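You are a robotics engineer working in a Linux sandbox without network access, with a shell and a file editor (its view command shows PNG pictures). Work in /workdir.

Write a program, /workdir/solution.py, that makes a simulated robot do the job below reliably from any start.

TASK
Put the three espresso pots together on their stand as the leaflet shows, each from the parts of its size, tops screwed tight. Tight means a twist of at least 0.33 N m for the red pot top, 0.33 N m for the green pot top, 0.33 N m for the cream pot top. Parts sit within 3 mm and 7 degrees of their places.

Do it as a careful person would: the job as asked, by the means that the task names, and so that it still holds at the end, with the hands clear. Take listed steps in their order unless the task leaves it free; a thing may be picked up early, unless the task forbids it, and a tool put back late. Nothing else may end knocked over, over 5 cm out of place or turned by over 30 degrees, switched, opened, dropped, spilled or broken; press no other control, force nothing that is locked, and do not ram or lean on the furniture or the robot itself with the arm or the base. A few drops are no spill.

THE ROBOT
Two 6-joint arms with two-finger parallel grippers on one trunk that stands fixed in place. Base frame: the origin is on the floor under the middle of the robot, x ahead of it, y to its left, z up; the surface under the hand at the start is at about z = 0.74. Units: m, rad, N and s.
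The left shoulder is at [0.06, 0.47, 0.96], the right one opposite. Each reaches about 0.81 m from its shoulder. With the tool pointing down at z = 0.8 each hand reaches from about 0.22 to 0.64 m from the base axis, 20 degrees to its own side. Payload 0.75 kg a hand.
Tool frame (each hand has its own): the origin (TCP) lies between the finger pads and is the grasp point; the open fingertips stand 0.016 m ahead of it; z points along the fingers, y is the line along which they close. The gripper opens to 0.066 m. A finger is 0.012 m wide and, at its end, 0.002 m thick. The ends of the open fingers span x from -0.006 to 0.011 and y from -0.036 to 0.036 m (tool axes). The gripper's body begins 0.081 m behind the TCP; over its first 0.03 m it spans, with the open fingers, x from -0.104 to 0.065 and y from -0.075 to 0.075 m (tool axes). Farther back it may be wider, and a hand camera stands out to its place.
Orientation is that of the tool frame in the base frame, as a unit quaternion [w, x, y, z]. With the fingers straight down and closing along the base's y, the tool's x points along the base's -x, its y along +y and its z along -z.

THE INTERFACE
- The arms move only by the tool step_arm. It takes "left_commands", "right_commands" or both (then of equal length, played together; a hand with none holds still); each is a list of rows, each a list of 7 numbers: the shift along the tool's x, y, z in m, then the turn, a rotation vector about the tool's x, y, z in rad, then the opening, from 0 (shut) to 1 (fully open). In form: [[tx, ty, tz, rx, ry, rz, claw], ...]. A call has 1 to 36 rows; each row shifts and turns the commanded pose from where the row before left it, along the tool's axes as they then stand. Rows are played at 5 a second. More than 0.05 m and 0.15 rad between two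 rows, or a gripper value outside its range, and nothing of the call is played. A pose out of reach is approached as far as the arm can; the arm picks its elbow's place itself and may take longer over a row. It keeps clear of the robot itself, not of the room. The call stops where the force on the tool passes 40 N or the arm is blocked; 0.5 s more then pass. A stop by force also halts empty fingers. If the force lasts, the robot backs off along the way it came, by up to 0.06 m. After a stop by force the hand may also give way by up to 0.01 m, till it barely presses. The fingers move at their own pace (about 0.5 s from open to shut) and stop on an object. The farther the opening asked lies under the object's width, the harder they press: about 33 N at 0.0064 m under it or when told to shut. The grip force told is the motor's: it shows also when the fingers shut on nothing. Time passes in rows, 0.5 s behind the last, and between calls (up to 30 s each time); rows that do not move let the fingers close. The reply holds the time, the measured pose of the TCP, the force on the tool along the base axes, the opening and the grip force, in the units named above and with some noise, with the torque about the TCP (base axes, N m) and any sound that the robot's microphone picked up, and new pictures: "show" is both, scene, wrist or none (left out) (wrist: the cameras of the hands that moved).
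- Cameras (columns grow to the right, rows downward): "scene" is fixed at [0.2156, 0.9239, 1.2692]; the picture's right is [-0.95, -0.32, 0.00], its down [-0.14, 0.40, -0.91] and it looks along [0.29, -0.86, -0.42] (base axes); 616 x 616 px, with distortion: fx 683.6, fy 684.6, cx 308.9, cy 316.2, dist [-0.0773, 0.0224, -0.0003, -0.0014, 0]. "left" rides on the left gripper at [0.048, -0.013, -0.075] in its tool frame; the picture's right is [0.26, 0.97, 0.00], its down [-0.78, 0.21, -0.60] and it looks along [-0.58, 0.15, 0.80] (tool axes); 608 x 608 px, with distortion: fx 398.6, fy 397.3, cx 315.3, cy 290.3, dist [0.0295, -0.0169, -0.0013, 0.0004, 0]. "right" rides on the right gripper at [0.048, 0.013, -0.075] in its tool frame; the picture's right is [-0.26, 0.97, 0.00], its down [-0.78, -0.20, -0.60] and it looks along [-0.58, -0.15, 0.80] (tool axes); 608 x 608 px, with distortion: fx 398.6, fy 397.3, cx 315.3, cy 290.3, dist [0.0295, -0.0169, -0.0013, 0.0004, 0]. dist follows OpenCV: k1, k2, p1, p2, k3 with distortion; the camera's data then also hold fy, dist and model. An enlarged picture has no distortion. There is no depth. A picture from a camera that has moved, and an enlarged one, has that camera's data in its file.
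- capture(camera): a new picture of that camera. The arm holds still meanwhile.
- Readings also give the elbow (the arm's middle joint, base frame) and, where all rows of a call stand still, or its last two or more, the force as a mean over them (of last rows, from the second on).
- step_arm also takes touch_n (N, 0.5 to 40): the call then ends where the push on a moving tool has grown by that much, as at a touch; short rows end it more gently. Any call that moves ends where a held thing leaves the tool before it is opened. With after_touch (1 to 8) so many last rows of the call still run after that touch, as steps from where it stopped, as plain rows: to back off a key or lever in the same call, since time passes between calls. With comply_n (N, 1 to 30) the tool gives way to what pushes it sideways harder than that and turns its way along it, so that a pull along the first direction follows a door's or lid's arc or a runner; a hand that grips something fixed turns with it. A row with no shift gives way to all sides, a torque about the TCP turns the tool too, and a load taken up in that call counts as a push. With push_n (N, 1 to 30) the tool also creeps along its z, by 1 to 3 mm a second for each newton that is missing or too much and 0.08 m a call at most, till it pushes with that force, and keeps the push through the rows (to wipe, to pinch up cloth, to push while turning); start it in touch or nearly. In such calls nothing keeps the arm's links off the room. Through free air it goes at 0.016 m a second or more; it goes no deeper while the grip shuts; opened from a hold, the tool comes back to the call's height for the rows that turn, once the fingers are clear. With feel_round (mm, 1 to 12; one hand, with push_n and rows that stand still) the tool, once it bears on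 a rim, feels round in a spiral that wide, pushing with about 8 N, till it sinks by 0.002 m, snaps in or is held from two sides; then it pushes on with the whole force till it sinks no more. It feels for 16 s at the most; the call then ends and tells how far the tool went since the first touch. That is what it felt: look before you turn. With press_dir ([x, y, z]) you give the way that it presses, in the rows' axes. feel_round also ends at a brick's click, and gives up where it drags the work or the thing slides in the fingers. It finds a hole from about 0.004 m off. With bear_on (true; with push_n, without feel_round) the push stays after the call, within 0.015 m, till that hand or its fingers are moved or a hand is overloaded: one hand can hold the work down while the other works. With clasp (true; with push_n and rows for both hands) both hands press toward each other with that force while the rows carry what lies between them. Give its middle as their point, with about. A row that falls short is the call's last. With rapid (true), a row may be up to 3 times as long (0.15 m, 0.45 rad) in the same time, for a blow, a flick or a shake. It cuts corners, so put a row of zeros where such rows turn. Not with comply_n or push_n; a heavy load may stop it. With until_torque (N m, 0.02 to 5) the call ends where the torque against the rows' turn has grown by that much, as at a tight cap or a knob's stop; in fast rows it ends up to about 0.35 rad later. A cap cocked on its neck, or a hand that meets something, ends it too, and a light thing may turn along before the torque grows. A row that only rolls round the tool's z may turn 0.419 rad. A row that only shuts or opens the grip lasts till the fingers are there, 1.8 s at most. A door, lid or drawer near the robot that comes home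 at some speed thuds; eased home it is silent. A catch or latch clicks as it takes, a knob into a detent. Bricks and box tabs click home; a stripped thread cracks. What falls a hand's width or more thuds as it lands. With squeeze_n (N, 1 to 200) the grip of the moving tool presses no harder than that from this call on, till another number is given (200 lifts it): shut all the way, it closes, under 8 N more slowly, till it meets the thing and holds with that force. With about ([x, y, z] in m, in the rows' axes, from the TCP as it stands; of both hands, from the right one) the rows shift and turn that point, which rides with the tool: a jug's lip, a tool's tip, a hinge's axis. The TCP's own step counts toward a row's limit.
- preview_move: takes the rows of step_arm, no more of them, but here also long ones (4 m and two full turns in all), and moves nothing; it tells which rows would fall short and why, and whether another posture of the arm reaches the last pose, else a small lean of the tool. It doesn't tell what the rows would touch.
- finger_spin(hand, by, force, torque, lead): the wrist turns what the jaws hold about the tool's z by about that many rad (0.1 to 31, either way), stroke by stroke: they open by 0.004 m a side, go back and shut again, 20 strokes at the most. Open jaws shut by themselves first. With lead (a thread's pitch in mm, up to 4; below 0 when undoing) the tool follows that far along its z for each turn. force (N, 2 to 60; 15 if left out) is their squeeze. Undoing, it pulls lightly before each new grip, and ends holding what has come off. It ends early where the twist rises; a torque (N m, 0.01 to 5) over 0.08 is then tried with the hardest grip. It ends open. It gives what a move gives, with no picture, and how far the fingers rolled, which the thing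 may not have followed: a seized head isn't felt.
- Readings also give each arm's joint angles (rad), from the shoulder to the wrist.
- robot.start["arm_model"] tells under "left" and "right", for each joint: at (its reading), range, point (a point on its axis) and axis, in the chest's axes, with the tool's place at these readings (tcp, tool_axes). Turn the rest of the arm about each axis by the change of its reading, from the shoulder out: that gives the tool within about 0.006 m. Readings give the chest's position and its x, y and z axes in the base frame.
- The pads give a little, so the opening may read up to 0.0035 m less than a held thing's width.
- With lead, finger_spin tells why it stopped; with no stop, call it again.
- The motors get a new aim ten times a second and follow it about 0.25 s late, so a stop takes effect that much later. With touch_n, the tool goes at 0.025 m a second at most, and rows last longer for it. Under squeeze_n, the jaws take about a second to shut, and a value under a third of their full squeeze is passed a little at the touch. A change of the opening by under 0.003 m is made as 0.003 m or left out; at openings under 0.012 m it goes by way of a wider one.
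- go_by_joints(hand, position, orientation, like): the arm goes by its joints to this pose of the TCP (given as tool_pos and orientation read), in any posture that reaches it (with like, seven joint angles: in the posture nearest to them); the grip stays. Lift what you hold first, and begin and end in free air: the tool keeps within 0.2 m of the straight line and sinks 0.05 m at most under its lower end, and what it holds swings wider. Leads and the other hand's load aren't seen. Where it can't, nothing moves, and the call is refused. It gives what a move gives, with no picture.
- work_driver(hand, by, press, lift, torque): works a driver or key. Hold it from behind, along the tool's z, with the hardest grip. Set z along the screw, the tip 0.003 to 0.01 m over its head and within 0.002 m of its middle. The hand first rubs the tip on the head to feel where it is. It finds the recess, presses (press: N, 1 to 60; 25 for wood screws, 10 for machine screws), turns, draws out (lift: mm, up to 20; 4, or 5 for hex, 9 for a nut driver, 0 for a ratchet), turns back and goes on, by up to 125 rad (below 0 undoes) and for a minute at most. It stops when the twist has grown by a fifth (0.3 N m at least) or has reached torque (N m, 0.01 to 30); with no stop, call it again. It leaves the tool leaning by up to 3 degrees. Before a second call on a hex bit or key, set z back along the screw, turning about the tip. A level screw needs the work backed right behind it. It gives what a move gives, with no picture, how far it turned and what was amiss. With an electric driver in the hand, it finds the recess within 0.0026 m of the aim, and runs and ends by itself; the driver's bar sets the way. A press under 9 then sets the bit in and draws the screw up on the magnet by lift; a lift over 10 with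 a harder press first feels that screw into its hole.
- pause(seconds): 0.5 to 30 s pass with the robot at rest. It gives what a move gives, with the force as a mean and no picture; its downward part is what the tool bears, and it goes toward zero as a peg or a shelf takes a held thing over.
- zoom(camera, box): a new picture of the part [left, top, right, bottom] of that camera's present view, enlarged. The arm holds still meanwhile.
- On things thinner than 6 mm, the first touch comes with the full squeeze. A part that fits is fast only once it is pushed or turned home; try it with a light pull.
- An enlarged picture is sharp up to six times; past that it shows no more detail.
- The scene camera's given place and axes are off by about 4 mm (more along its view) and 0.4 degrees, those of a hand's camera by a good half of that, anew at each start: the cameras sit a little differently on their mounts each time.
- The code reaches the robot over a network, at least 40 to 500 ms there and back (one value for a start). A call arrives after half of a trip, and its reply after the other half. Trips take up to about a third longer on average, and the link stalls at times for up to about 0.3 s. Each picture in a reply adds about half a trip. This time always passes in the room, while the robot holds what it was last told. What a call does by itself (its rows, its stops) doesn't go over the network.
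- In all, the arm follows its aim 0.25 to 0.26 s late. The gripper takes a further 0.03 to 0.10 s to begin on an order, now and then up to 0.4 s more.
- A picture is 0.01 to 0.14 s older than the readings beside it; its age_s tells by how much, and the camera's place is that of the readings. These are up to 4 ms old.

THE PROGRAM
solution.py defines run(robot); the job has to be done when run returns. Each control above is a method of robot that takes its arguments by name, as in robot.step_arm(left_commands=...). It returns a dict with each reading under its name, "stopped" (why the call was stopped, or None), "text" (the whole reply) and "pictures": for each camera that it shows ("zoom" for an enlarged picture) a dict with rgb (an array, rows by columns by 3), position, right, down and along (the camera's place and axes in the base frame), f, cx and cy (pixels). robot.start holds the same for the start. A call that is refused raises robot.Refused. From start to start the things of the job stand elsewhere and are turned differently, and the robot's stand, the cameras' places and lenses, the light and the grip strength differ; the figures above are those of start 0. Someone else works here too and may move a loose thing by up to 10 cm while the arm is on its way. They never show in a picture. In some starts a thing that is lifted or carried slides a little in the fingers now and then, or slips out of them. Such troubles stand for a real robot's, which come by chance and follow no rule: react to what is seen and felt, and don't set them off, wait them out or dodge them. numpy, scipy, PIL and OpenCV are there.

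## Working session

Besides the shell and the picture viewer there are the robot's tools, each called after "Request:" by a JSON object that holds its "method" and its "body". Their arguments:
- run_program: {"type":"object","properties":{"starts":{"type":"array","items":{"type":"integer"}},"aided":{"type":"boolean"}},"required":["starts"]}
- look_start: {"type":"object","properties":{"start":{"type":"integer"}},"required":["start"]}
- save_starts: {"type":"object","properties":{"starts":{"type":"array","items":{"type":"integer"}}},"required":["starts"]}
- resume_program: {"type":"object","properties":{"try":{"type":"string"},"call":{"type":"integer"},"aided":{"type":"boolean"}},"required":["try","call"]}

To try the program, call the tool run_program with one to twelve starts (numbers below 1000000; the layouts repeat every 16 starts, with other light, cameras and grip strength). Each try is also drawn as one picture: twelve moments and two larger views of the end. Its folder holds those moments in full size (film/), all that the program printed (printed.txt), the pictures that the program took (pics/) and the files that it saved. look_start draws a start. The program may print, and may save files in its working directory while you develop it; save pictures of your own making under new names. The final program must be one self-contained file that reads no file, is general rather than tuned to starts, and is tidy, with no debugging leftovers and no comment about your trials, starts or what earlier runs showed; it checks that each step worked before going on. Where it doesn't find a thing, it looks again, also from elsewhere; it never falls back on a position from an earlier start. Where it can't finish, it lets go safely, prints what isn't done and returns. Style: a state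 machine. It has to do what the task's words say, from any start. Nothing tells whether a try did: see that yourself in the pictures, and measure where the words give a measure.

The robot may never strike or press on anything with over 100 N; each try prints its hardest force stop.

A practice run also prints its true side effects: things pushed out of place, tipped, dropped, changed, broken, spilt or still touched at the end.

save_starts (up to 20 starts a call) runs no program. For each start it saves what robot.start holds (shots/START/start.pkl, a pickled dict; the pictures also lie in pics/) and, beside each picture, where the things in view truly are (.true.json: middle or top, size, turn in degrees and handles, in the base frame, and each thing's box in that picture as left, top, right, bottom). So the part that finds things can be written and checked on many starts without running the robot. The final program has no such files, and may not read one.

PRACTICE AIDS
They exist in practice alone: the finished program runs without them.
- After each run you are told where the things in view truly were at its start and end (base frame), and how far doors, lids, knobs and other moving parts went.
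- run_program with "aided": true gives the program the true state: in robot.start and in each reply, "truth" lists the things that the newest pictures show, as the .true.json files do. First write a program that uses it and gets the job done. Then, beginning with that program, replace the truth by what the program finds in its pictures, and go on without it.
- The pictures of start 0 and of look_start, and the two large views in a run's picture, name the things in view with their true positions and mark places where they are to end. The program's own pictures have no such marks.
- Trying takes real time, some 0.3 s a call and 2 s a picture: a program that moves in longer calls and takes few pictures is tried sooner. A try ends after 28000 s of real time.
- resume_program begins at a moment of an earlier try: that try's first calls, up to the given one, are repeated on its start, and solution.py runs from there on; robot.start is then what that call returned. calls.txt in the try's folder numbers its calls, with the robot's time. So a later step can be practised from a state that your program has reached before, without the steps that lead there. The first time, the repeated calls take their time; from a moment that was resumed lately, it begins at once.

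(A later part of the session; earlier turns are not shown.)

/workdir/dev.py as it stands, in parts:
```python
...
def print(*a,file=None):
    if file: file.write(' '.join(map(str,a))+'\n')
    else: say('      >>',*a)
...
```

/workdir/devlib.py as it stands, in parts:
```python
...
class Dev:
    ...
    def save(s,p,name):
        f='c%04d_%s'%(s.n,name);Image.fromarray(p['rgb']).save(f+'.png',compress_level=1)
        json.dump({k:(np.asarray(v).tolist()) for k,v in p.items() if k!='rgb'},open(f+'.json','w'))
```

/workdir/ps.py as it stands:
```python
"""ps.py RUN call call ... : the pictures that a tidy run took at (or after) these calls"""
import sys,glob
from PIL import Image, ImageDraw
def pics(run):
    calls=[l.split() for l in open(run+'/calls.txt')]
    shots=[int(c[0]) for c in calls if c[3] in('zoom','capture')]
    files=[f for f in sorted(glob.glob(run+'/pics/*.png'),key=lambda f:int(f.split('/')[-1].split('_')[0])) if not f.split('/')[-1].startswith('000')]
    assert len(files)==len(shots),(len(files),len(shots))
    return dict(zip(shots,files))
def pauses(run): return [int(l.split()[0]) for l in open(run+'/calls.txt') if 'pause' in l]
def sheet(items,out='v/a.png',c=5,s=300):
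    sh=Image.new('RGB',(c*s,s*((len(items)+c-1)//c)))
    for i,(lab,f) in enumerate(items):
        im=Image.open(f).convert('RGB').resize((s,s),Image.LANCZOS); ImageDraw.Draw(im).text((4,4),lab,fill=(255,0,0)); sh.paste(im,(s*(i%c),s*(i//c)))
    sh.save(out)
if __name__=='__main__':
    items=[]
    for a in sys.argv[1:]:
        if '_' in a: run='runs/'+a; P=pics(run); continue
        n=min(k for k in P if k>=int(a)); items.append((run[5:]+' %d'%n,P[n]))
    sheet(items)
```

View /workdir/v/ends.png

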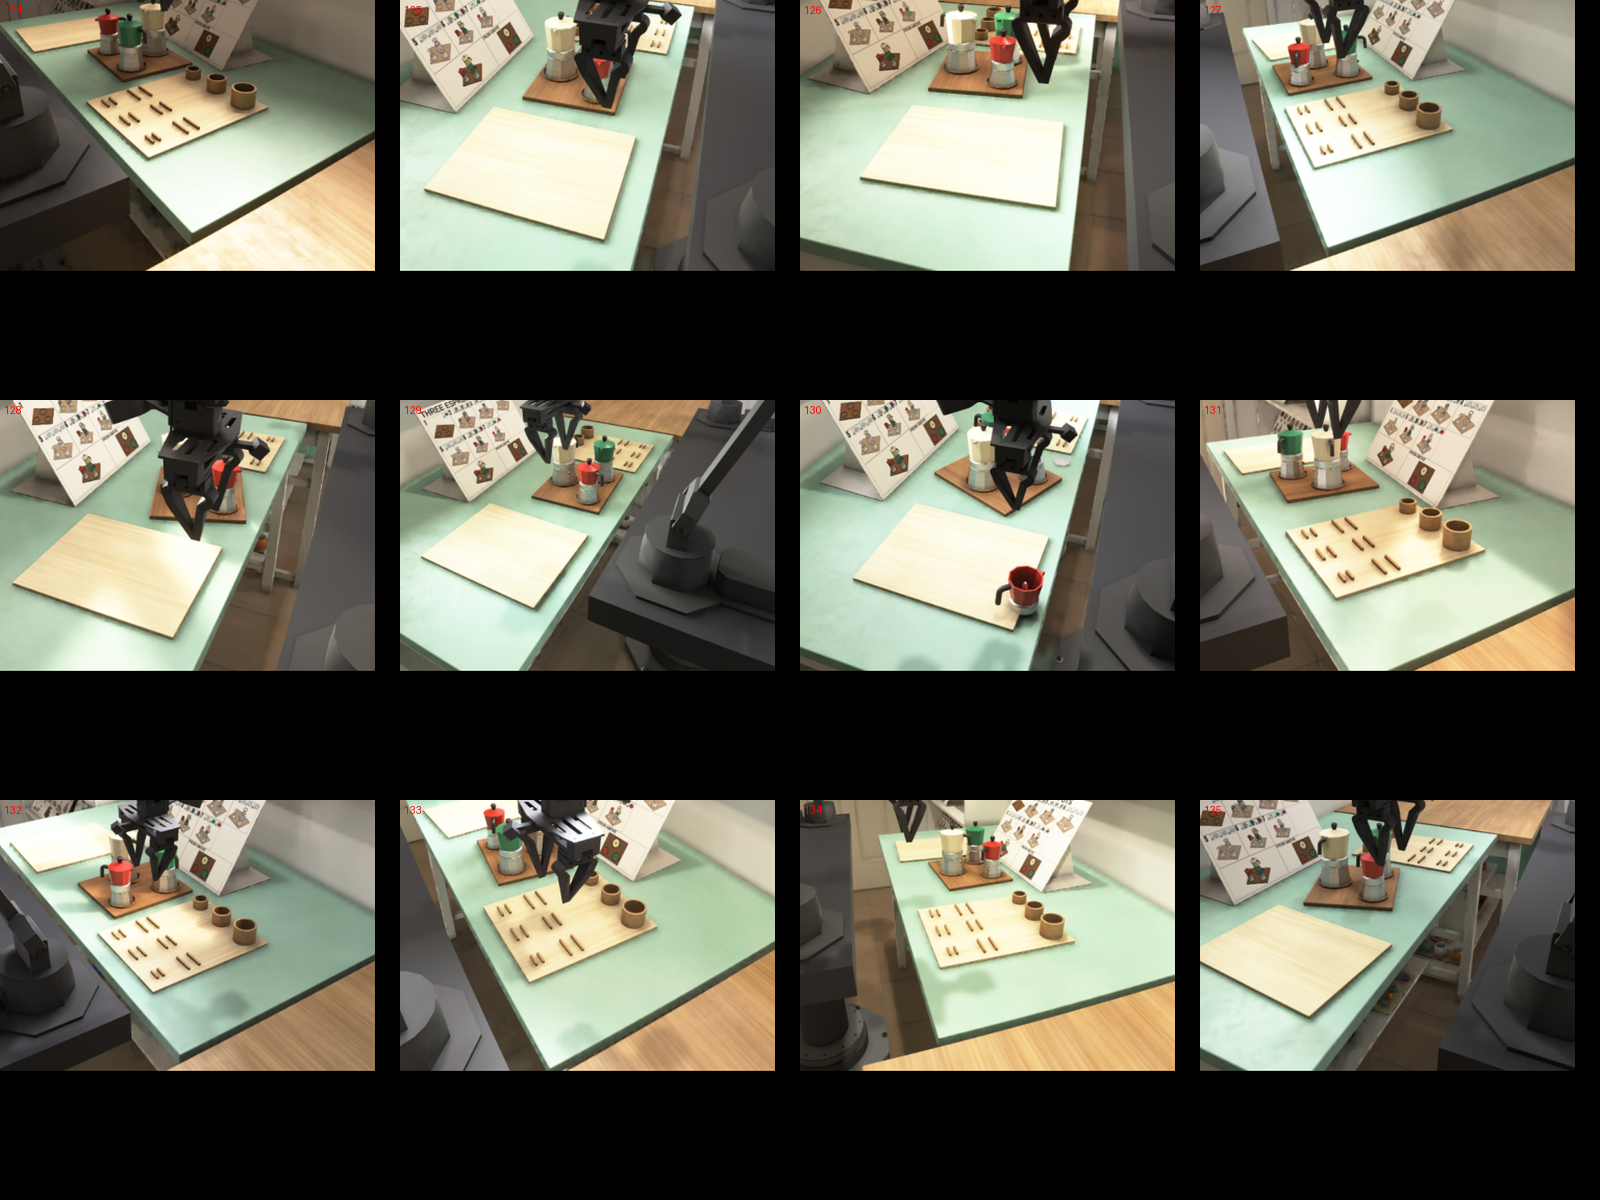

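View /workdir/v/last.png

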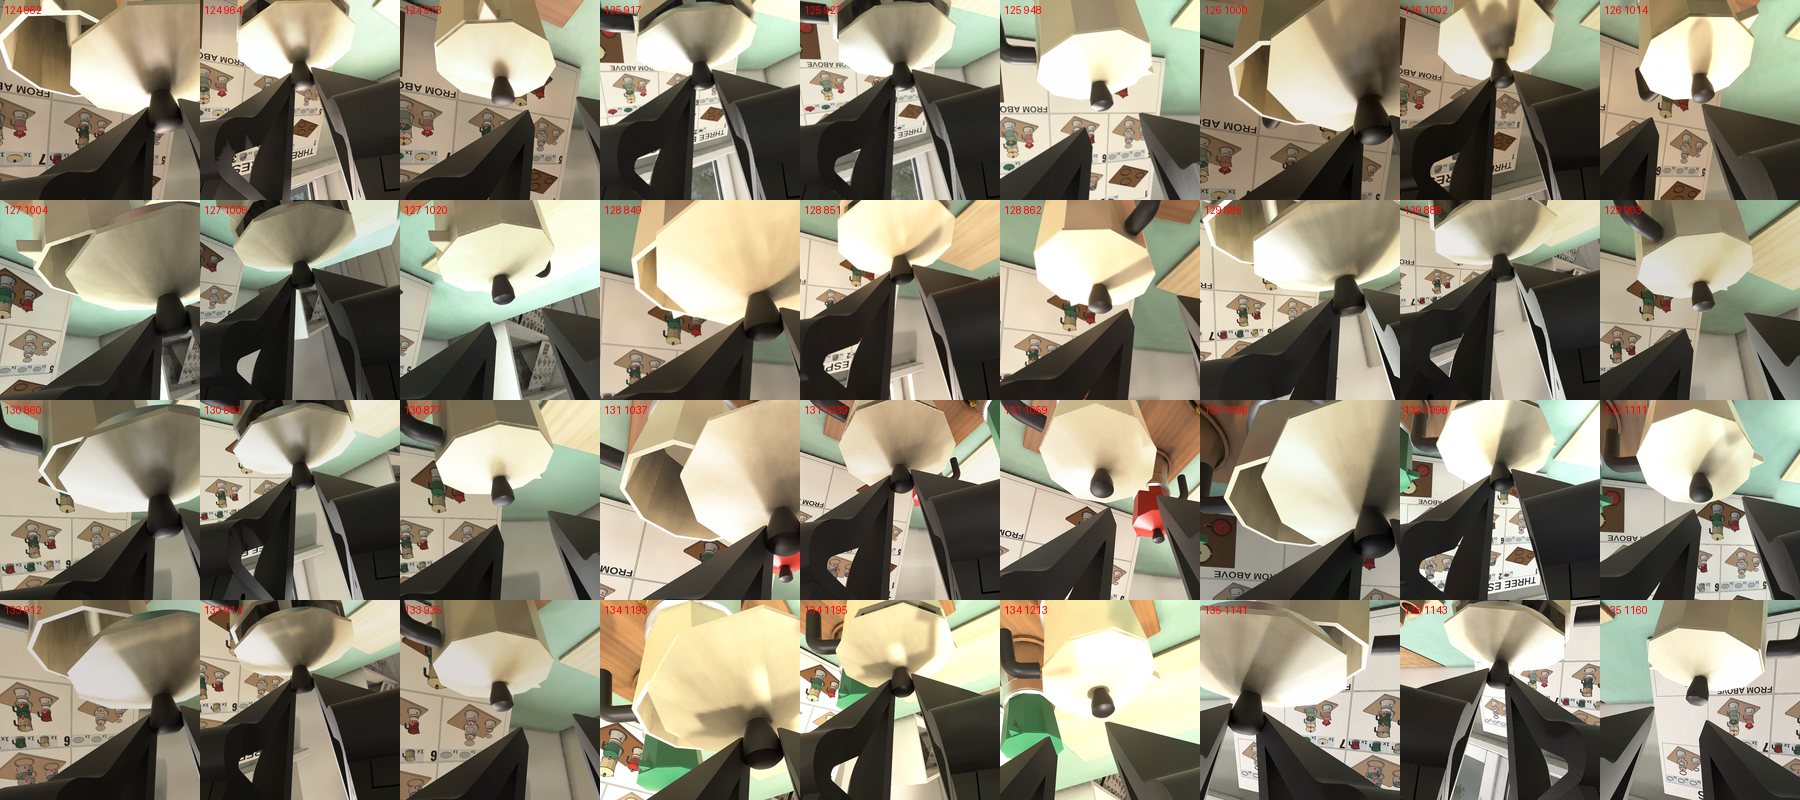

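```bash
cd /workdir && python3 - <<'EOF'
import ps
items=[]
for k in (125,128):
    P=ps.pics(f'runs/068_start{k}')
    for n in sorted(P)[-12:-4]: items.append((f'{k} {n}',P[n]))
ps.sheet(items,'v/a.png',c=8,s=220)
P=ps.pics('runs/068_start130')
ks=[n for n in sorted(P) if 270<n<350]+[432,434,443,453]
ps.sheet([(f'130 {n}',P[n]) for n in ks],'v/b.png',c=7,s=250)
print(ks)
EOF
sed -n 285,330p runs/068_start130/calls.txt | tr '\n' ';'
```

```text
[271, 273, 282, 283, 285, 297, 299, 306, 307, 309, 317, 319, 321, 324, 326, 328, 330, 332, 334, 337, 339, 341, 344, 346, 348, 432, 434, 443, 453]
285 451.4 s zoom;286 454.0 s step_arm;287 454.9 s step_arm;288 455.8 s step_arm;289 456.6 s step_arm;290 457.5 s step_arm;291 458.4 s step_arm;292 459.3 s step_arm;293 460.1 s step_arm;294 462.1 s step_arm;295 463.5 s step_arm;296 465.7 s step_arm;297 465.9 s zoom;298 470.8 s step_arm;299 471.0 s zoom;300 472.7 s step_arm;301 473.6 s step_arm;302 475.1 s step_arm;303 476.9 s step_arm;304 478.4 s step_arm;305 484.6 s step_arm;306 484.8 s zoom;307 485.1 s zoom;308 487.7 s step_arm;309 487.9 s zoom;310 488.9 s step_arm;311 489.8 s step_arm;312 490.7 s step_arm;313 491.7 s step_arm;314 492.8 s step_arm;315 494.2 s step_arm;316 495.6 s step_arm;317 495.8 s zoom;318 498.6 s step_arm;319 498.8 s zoom;320 501.9 s step_arm;321 502.1 s capture;322 505.7 s step_arm;323 509.4 s step_arm;324 509.5 s capture;325 511.5 s step_arm;326 511.7 s capture;327 514.1 s step_arm;328 514.2 s zoom;329 516.6 s step_arm;330 516.8 s zoom;
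```

View /workdir/v/a.png

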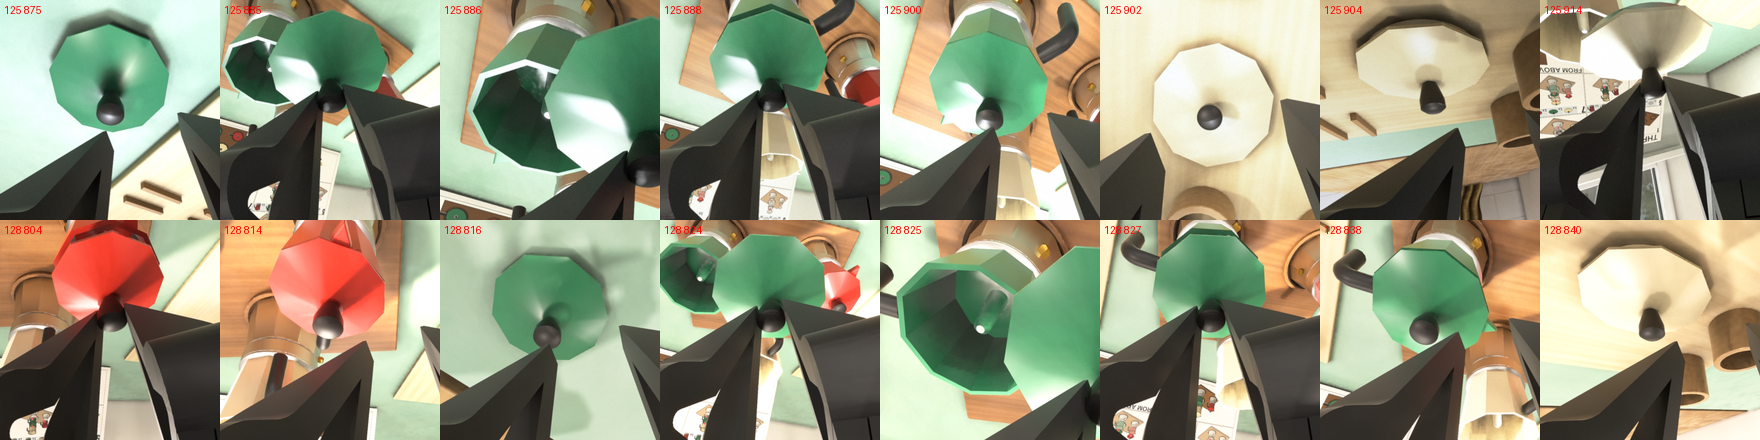

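View /workdir/v/b.png

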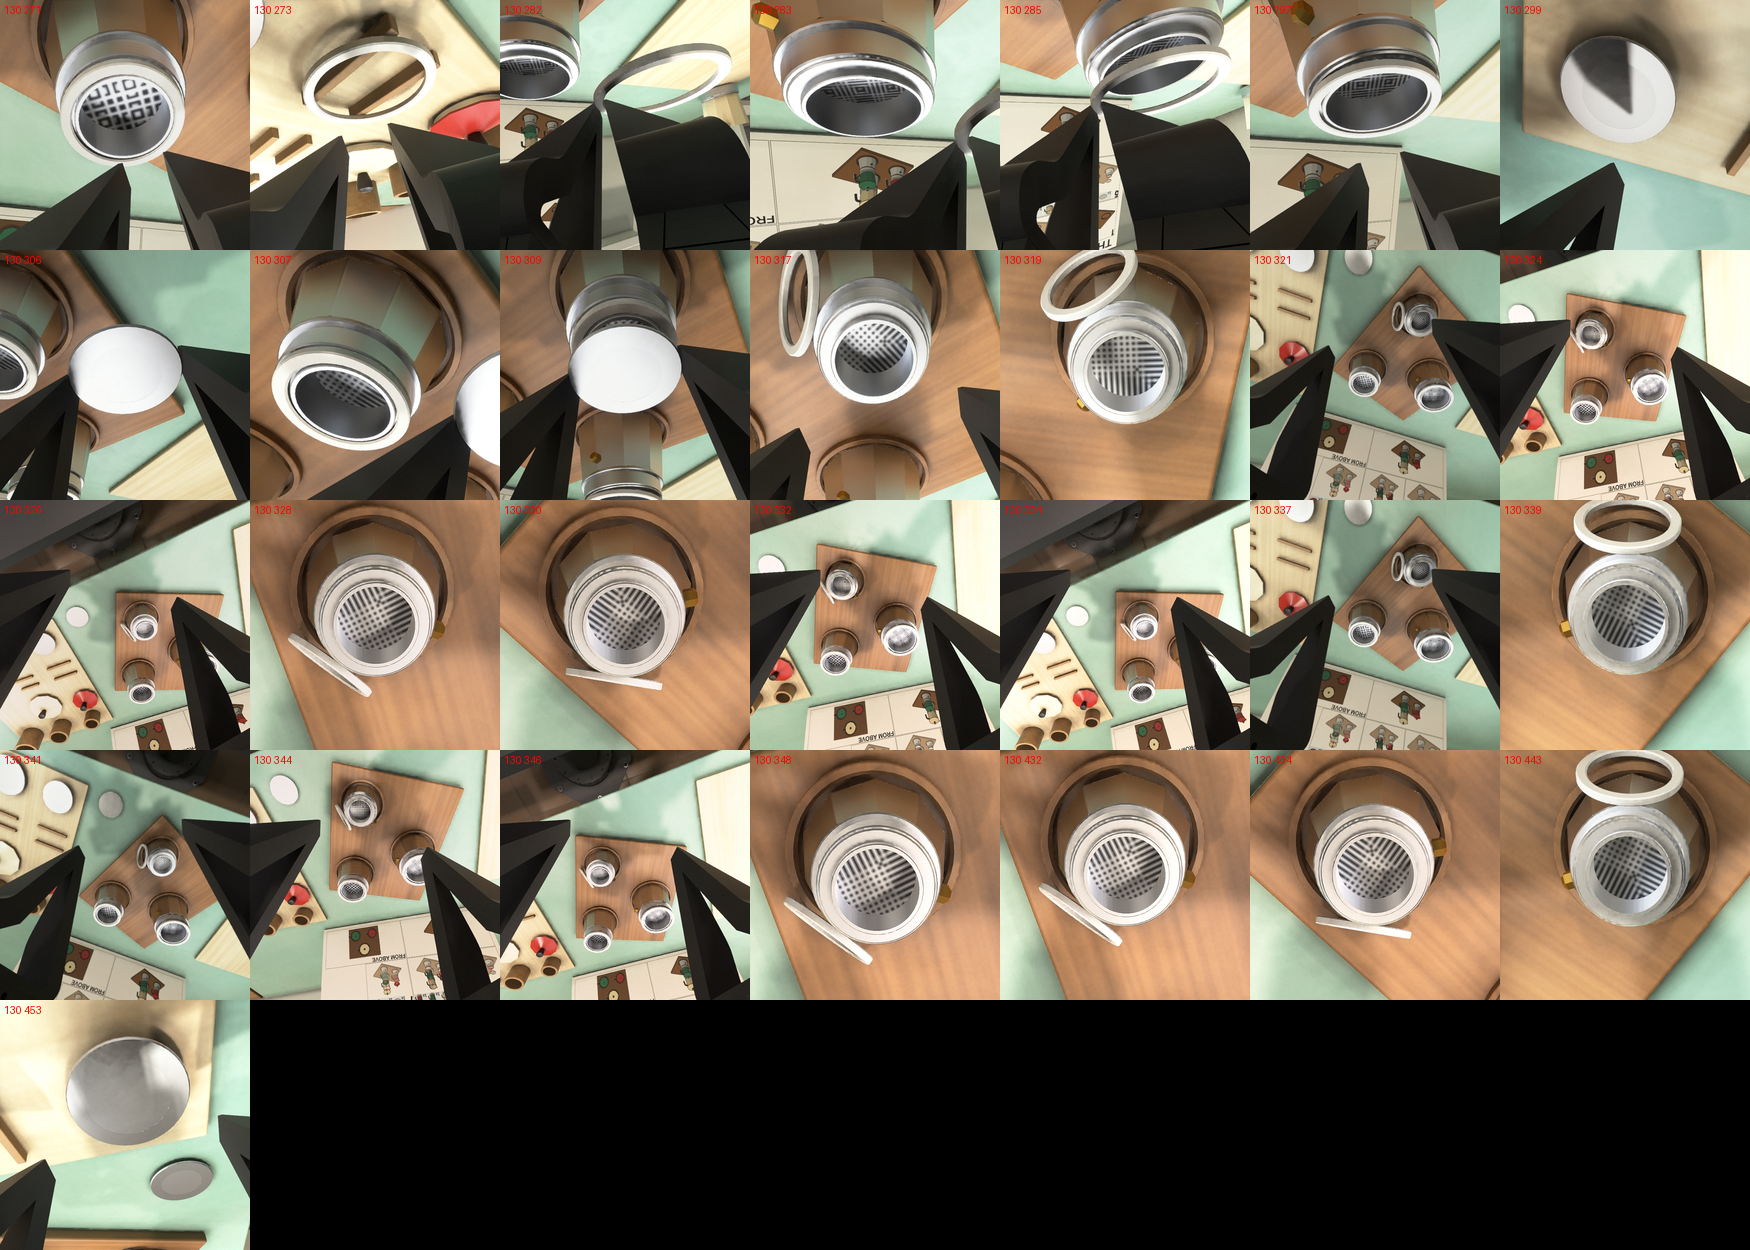

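```bash
cd /workdir && python3 - <<'EOF'
import ps
P=ps.pics('runs/068_start132')
pa=ps.pauses('runs/068_start132'); print(pa)
print([n for n in sorted(P) if n>560])
ks=[n for n in sorted(P) if n>690 and n<900]
ps.sheet([(f'132 {n}',P[n]) for n in ks],'v/a.png',c=9,s=200)
for k in (127,128):
    P=ps.pics(f'runs/068_start{k}'); print(k,[n for n in sorted(P) if 150<n<480])
P=ps.pics('runs/068_start127')
ks=[n for n in sorted(P) if 260<n<440]
ps.sheet([(f'127 {n}',P[n]) for n in ks],'v/b.png',c=9,s=200)
EOF
```

```text
[589, 801, 806, 851]
[573, 575, 588, 593, 595, 608, 610, 728, 731, 733, 741, 743, 751, 765, 777, 779, 781, 784, 786, 788, 800, 805, 810, 812, 822, 824, 826, 828, 831, 833, 835, 838, 840, 842, 848, 850, 855, 857, 877, 879, 881, 883, 892, 894, 905, 907, 1035, 1037, 1045, 1046, 1048, 1060, 1062, 1068, 1069, 1071, 1084, 1086, 1095, 1096, 1098, 1111]
127 [160, 172, 174, 184, 185, 187, 198, 201, 209, 210, 212, 226, 233, 235, 244, 245, 247, 261, 275, 282, 284, 292, 293, 295, 303, 305, 311, 312, 314, 323, 325, 333, 334, 336, 345, 347, 359, 360, 362, 369, 378, 380, 383, 385, 387, 389, 399, 401, 413, 415, 425, 426, 428, 432, 435, 443, 444, 446, 460, 468, 470, 477, 478]
128 [154, 155, 157, 174, 177, 189, 190, 192, 199, 201, 210, 211, 213, 218, 220, 227, 228, 230, 240, 242, 250, 251, 253, 264, 266, 277, 279, 281, 283, 285, 293, 294, 296, 301, 303, 312, 313, 315, 321, 323, 330, 331, 333, 338, 340, 346, 347, 349, 355, 357, 365, 366, 368, 381, 384, 386, 395, 397, 409, 411]
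```

View /workdir/v/a.png

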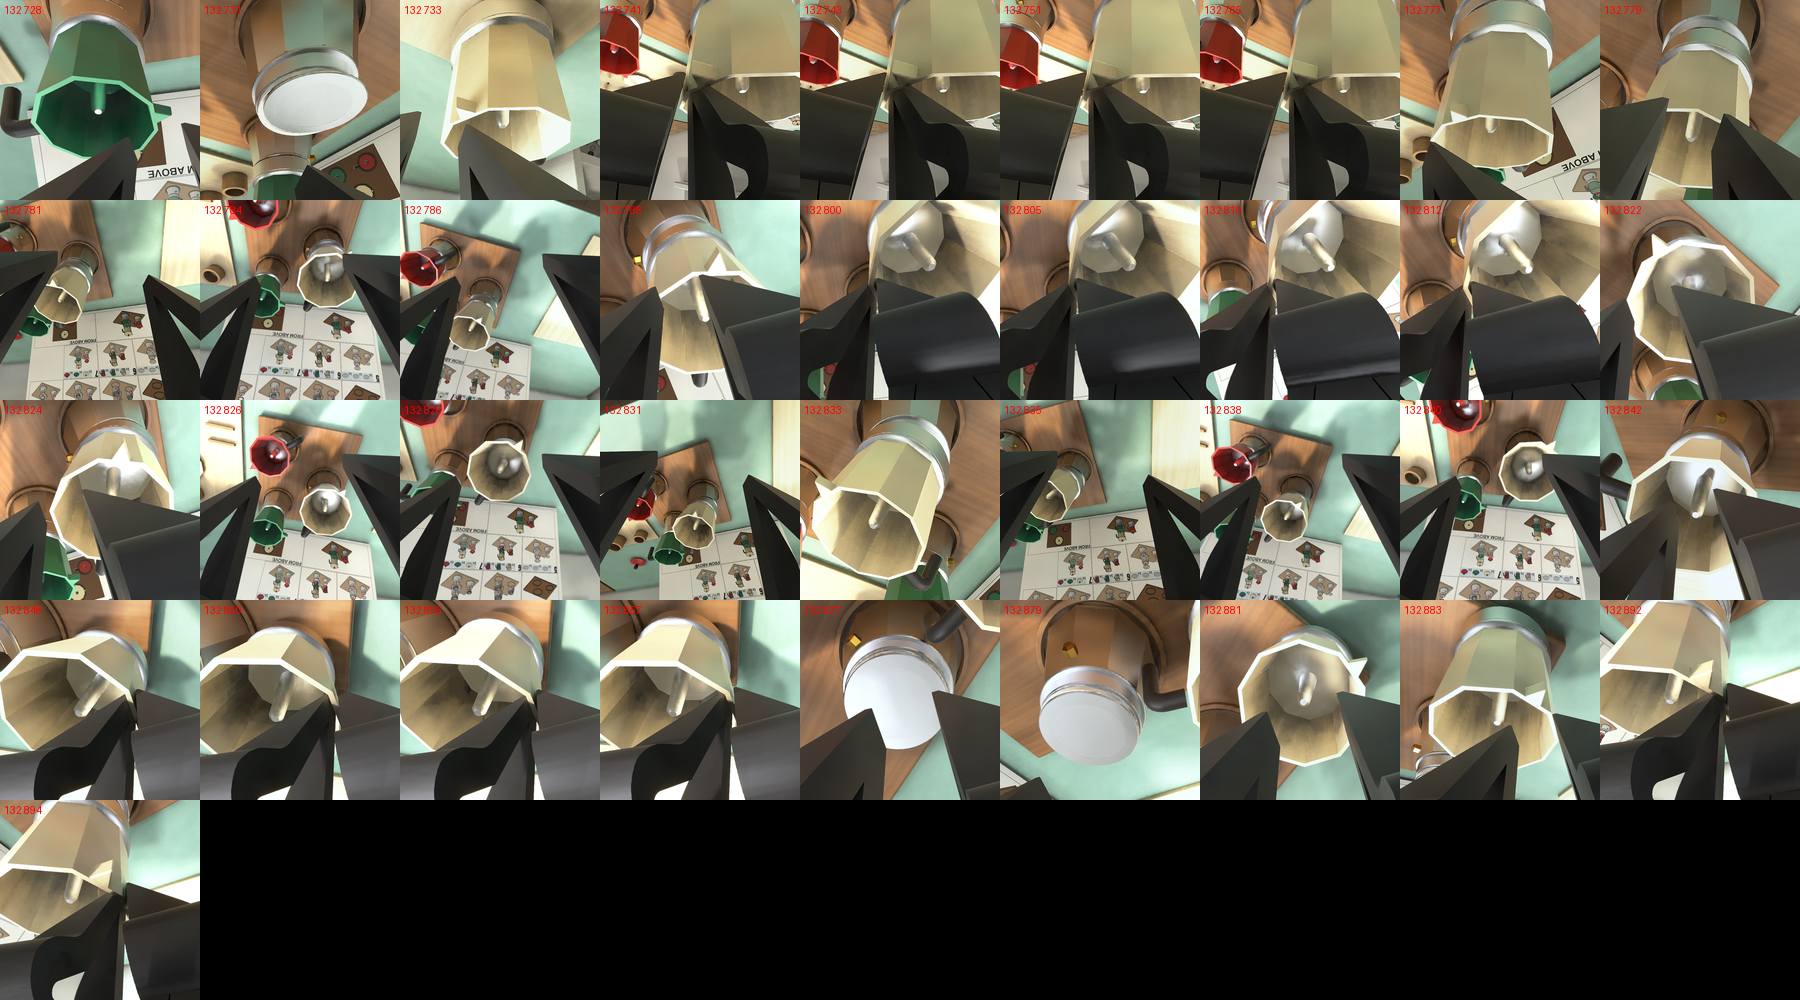

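View /workdir/v/b.png

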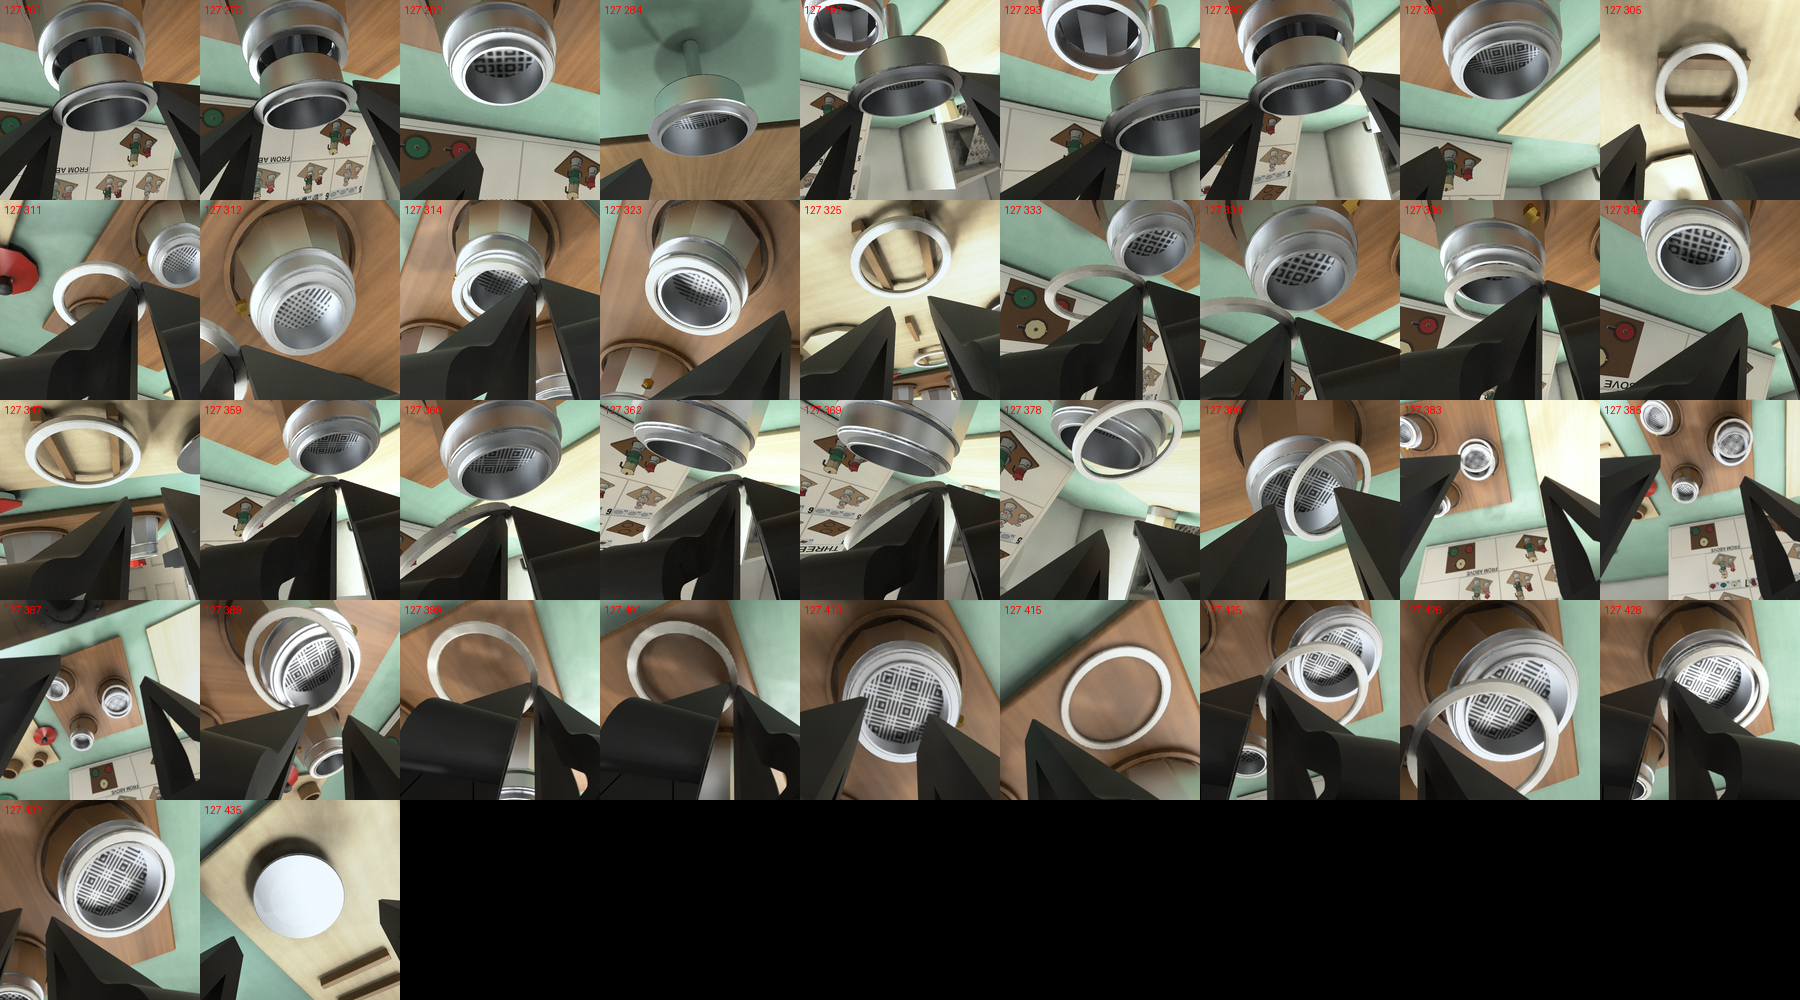

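```bash
cd /workdir && python3 - <<'EOF'
import ps
from PIL import Image, ImageDraw
def after(k):
    P=ps.pics(f'runs/068_start{k}'); ks=sorted(P); out=[]
    for a,b,c in zip(ks,ks[1:],ks[2:]+[10**6]):
        if b>40 and b-a>=4 and c-b in (2,3) and 'zoom' in P[b]: out.append(b)
    return P,out
for name,runs in (('a',(124,125,126,127,128,129)),('b',(131,132,133,134,135))):
    s=105; sh=Image.new('RGB',(17*s,2*s*len(runs)))
    for r,k in enumerate(runs):
        P,out=after(k); print(k,len(out))
        for i,n in enumerate(out[:34]):
            im=Image.open(P[n]).convert('RGB').resize((s,s),Image.LANCZOS); ImageDraw.Draw(im).text((2,2),f'{k} {n}',fill=(255,0,0)); sh.paste(im,(s*(i%17),s*(2*r+i//17)))
    sh.save(f'v/{name}.png')
EOF
```

```text
124 24
125 23
126 27
127 26
128 23
129 25
131 25
132 33
133 23
134 32
135 30
```

View /workdir/v/a.png

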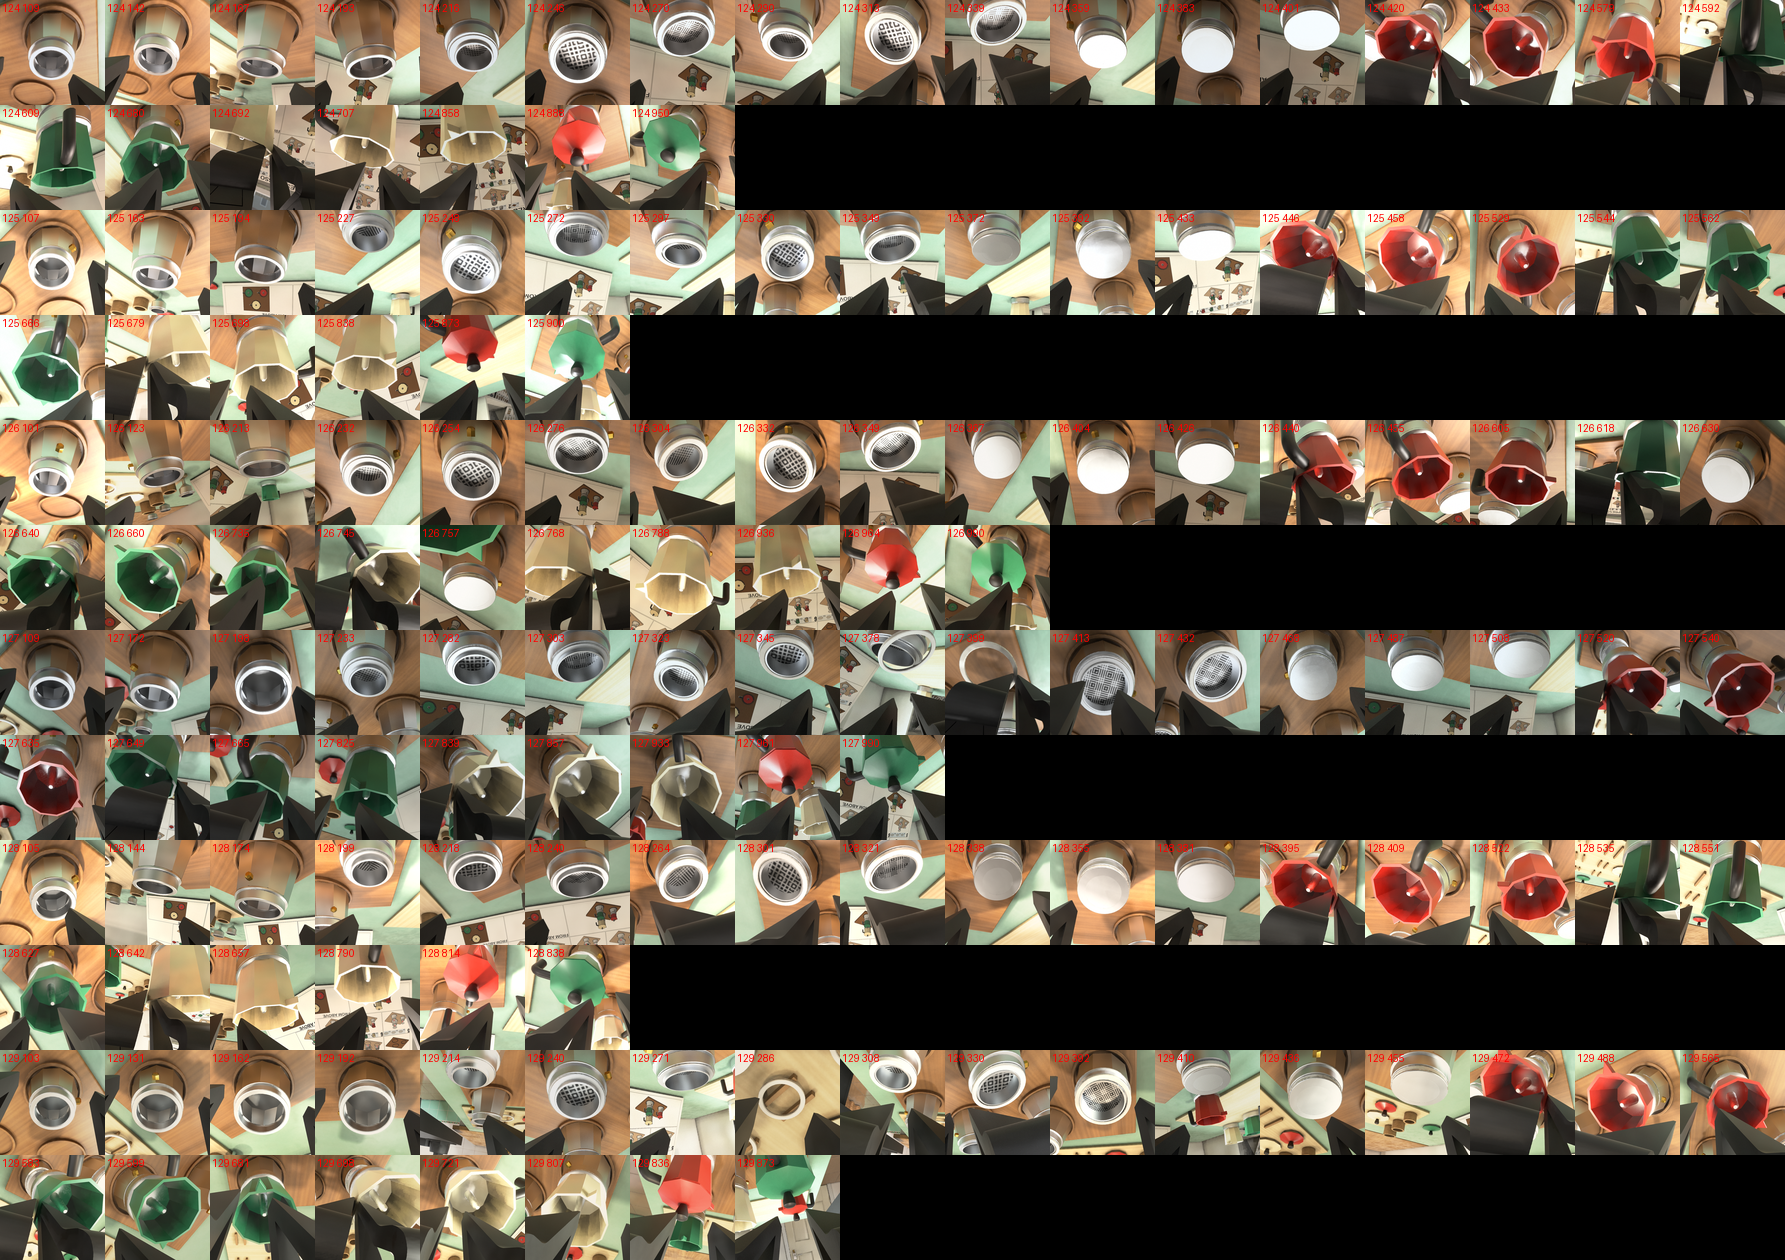

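View /workdir/v/b.png

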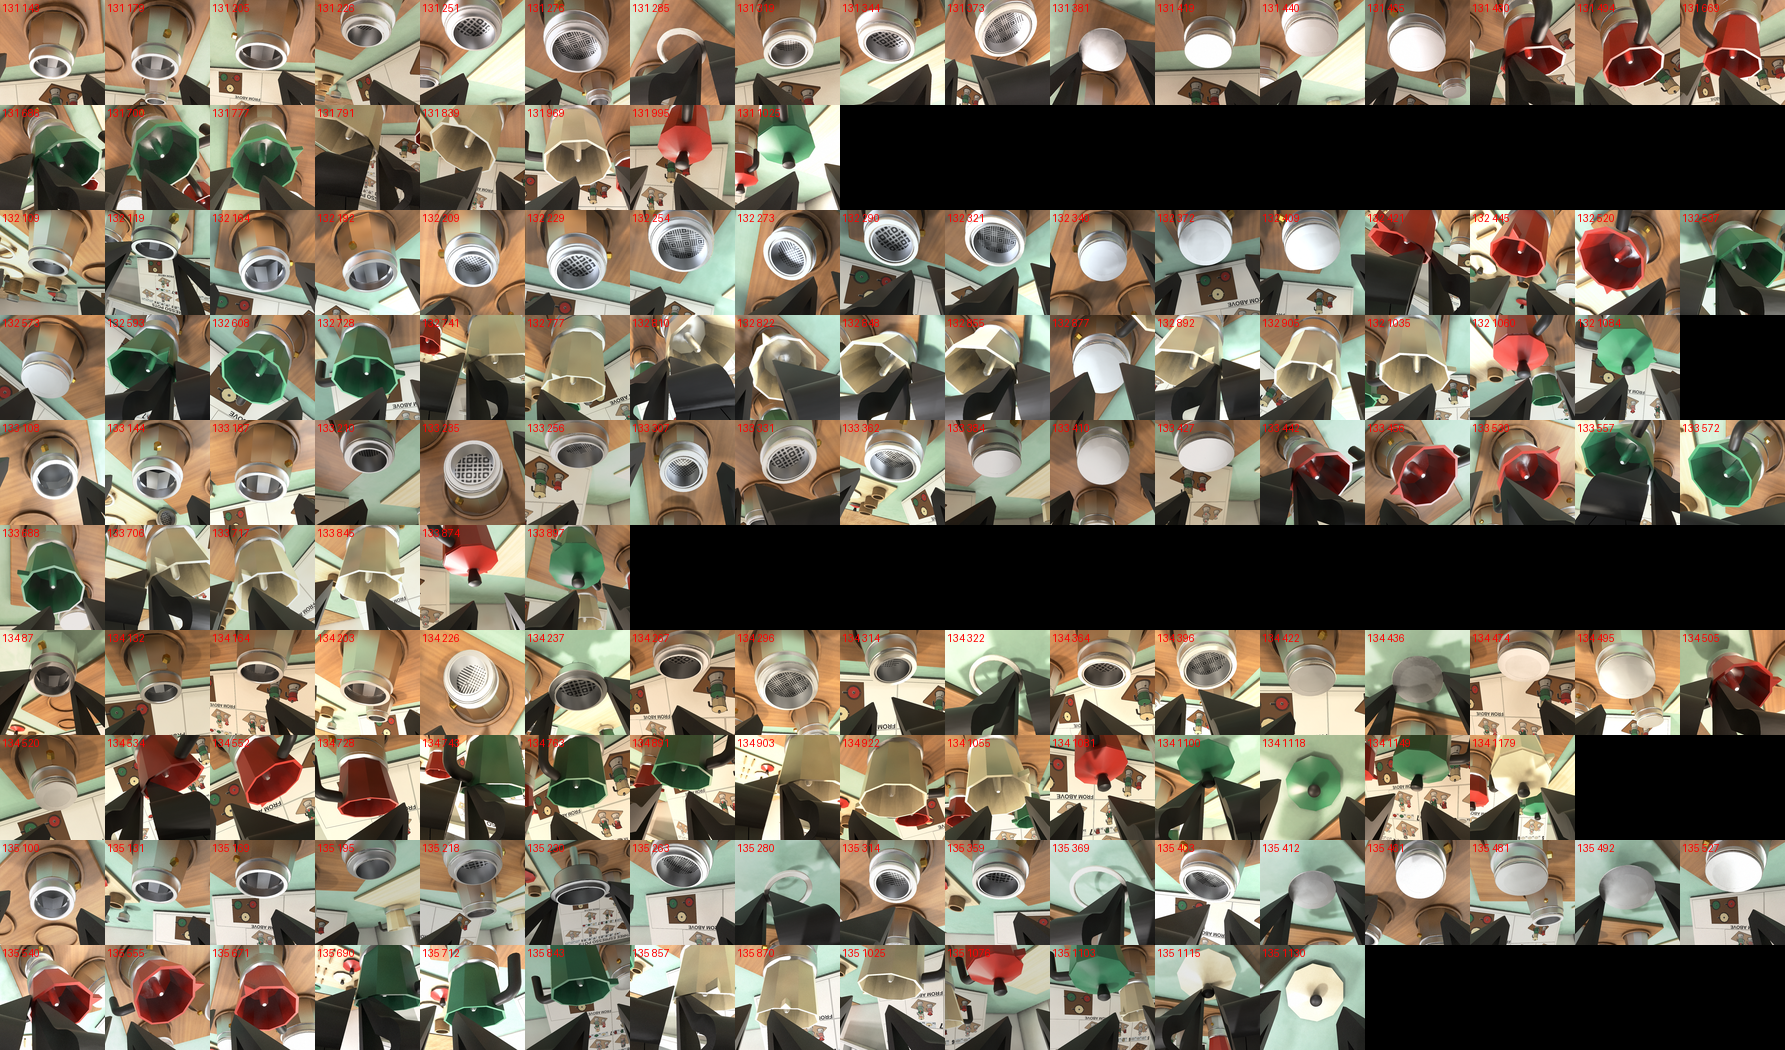

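```bash
cd /workdir && python3 - <<'EOF'
import ps
items=[]
P=ps.pics('runs/068_start126'); items+=[(f'126 {n}',P[n]) for n in sorted(P) if 123<n<215][:18]
P=ps.pics('runs/068_start128'); items+=[(f'128 {n}',P[n]) for n in sorted(P) if 264<n<302]
P=ps.pics('runs/068_start124'); items+=[(f'124 {n}',P[n]) for n in sorted(P) if 886<n<951][:18]
ps.sheet(items,'v/a.png',c=9,s=200)
EOF
cmp solution.py final_B.py && cmp solution.py runs/068_start135/solution.py && echo "same as tested"; grep -n "^import\|^from" solution.py; grep -n -i "start [0-9]\|trial\|debug\|truth\|todo" solution.py; wc -l solution.py
```

```text
same as tested
7:import contextlib
8:import itertools
9:from collections import namedtuple
11:import cv2
12:import numpy as np
13:from scipy import fft, special
14:from scipy.spatial.transform import Rotation
2424 solution.py
```

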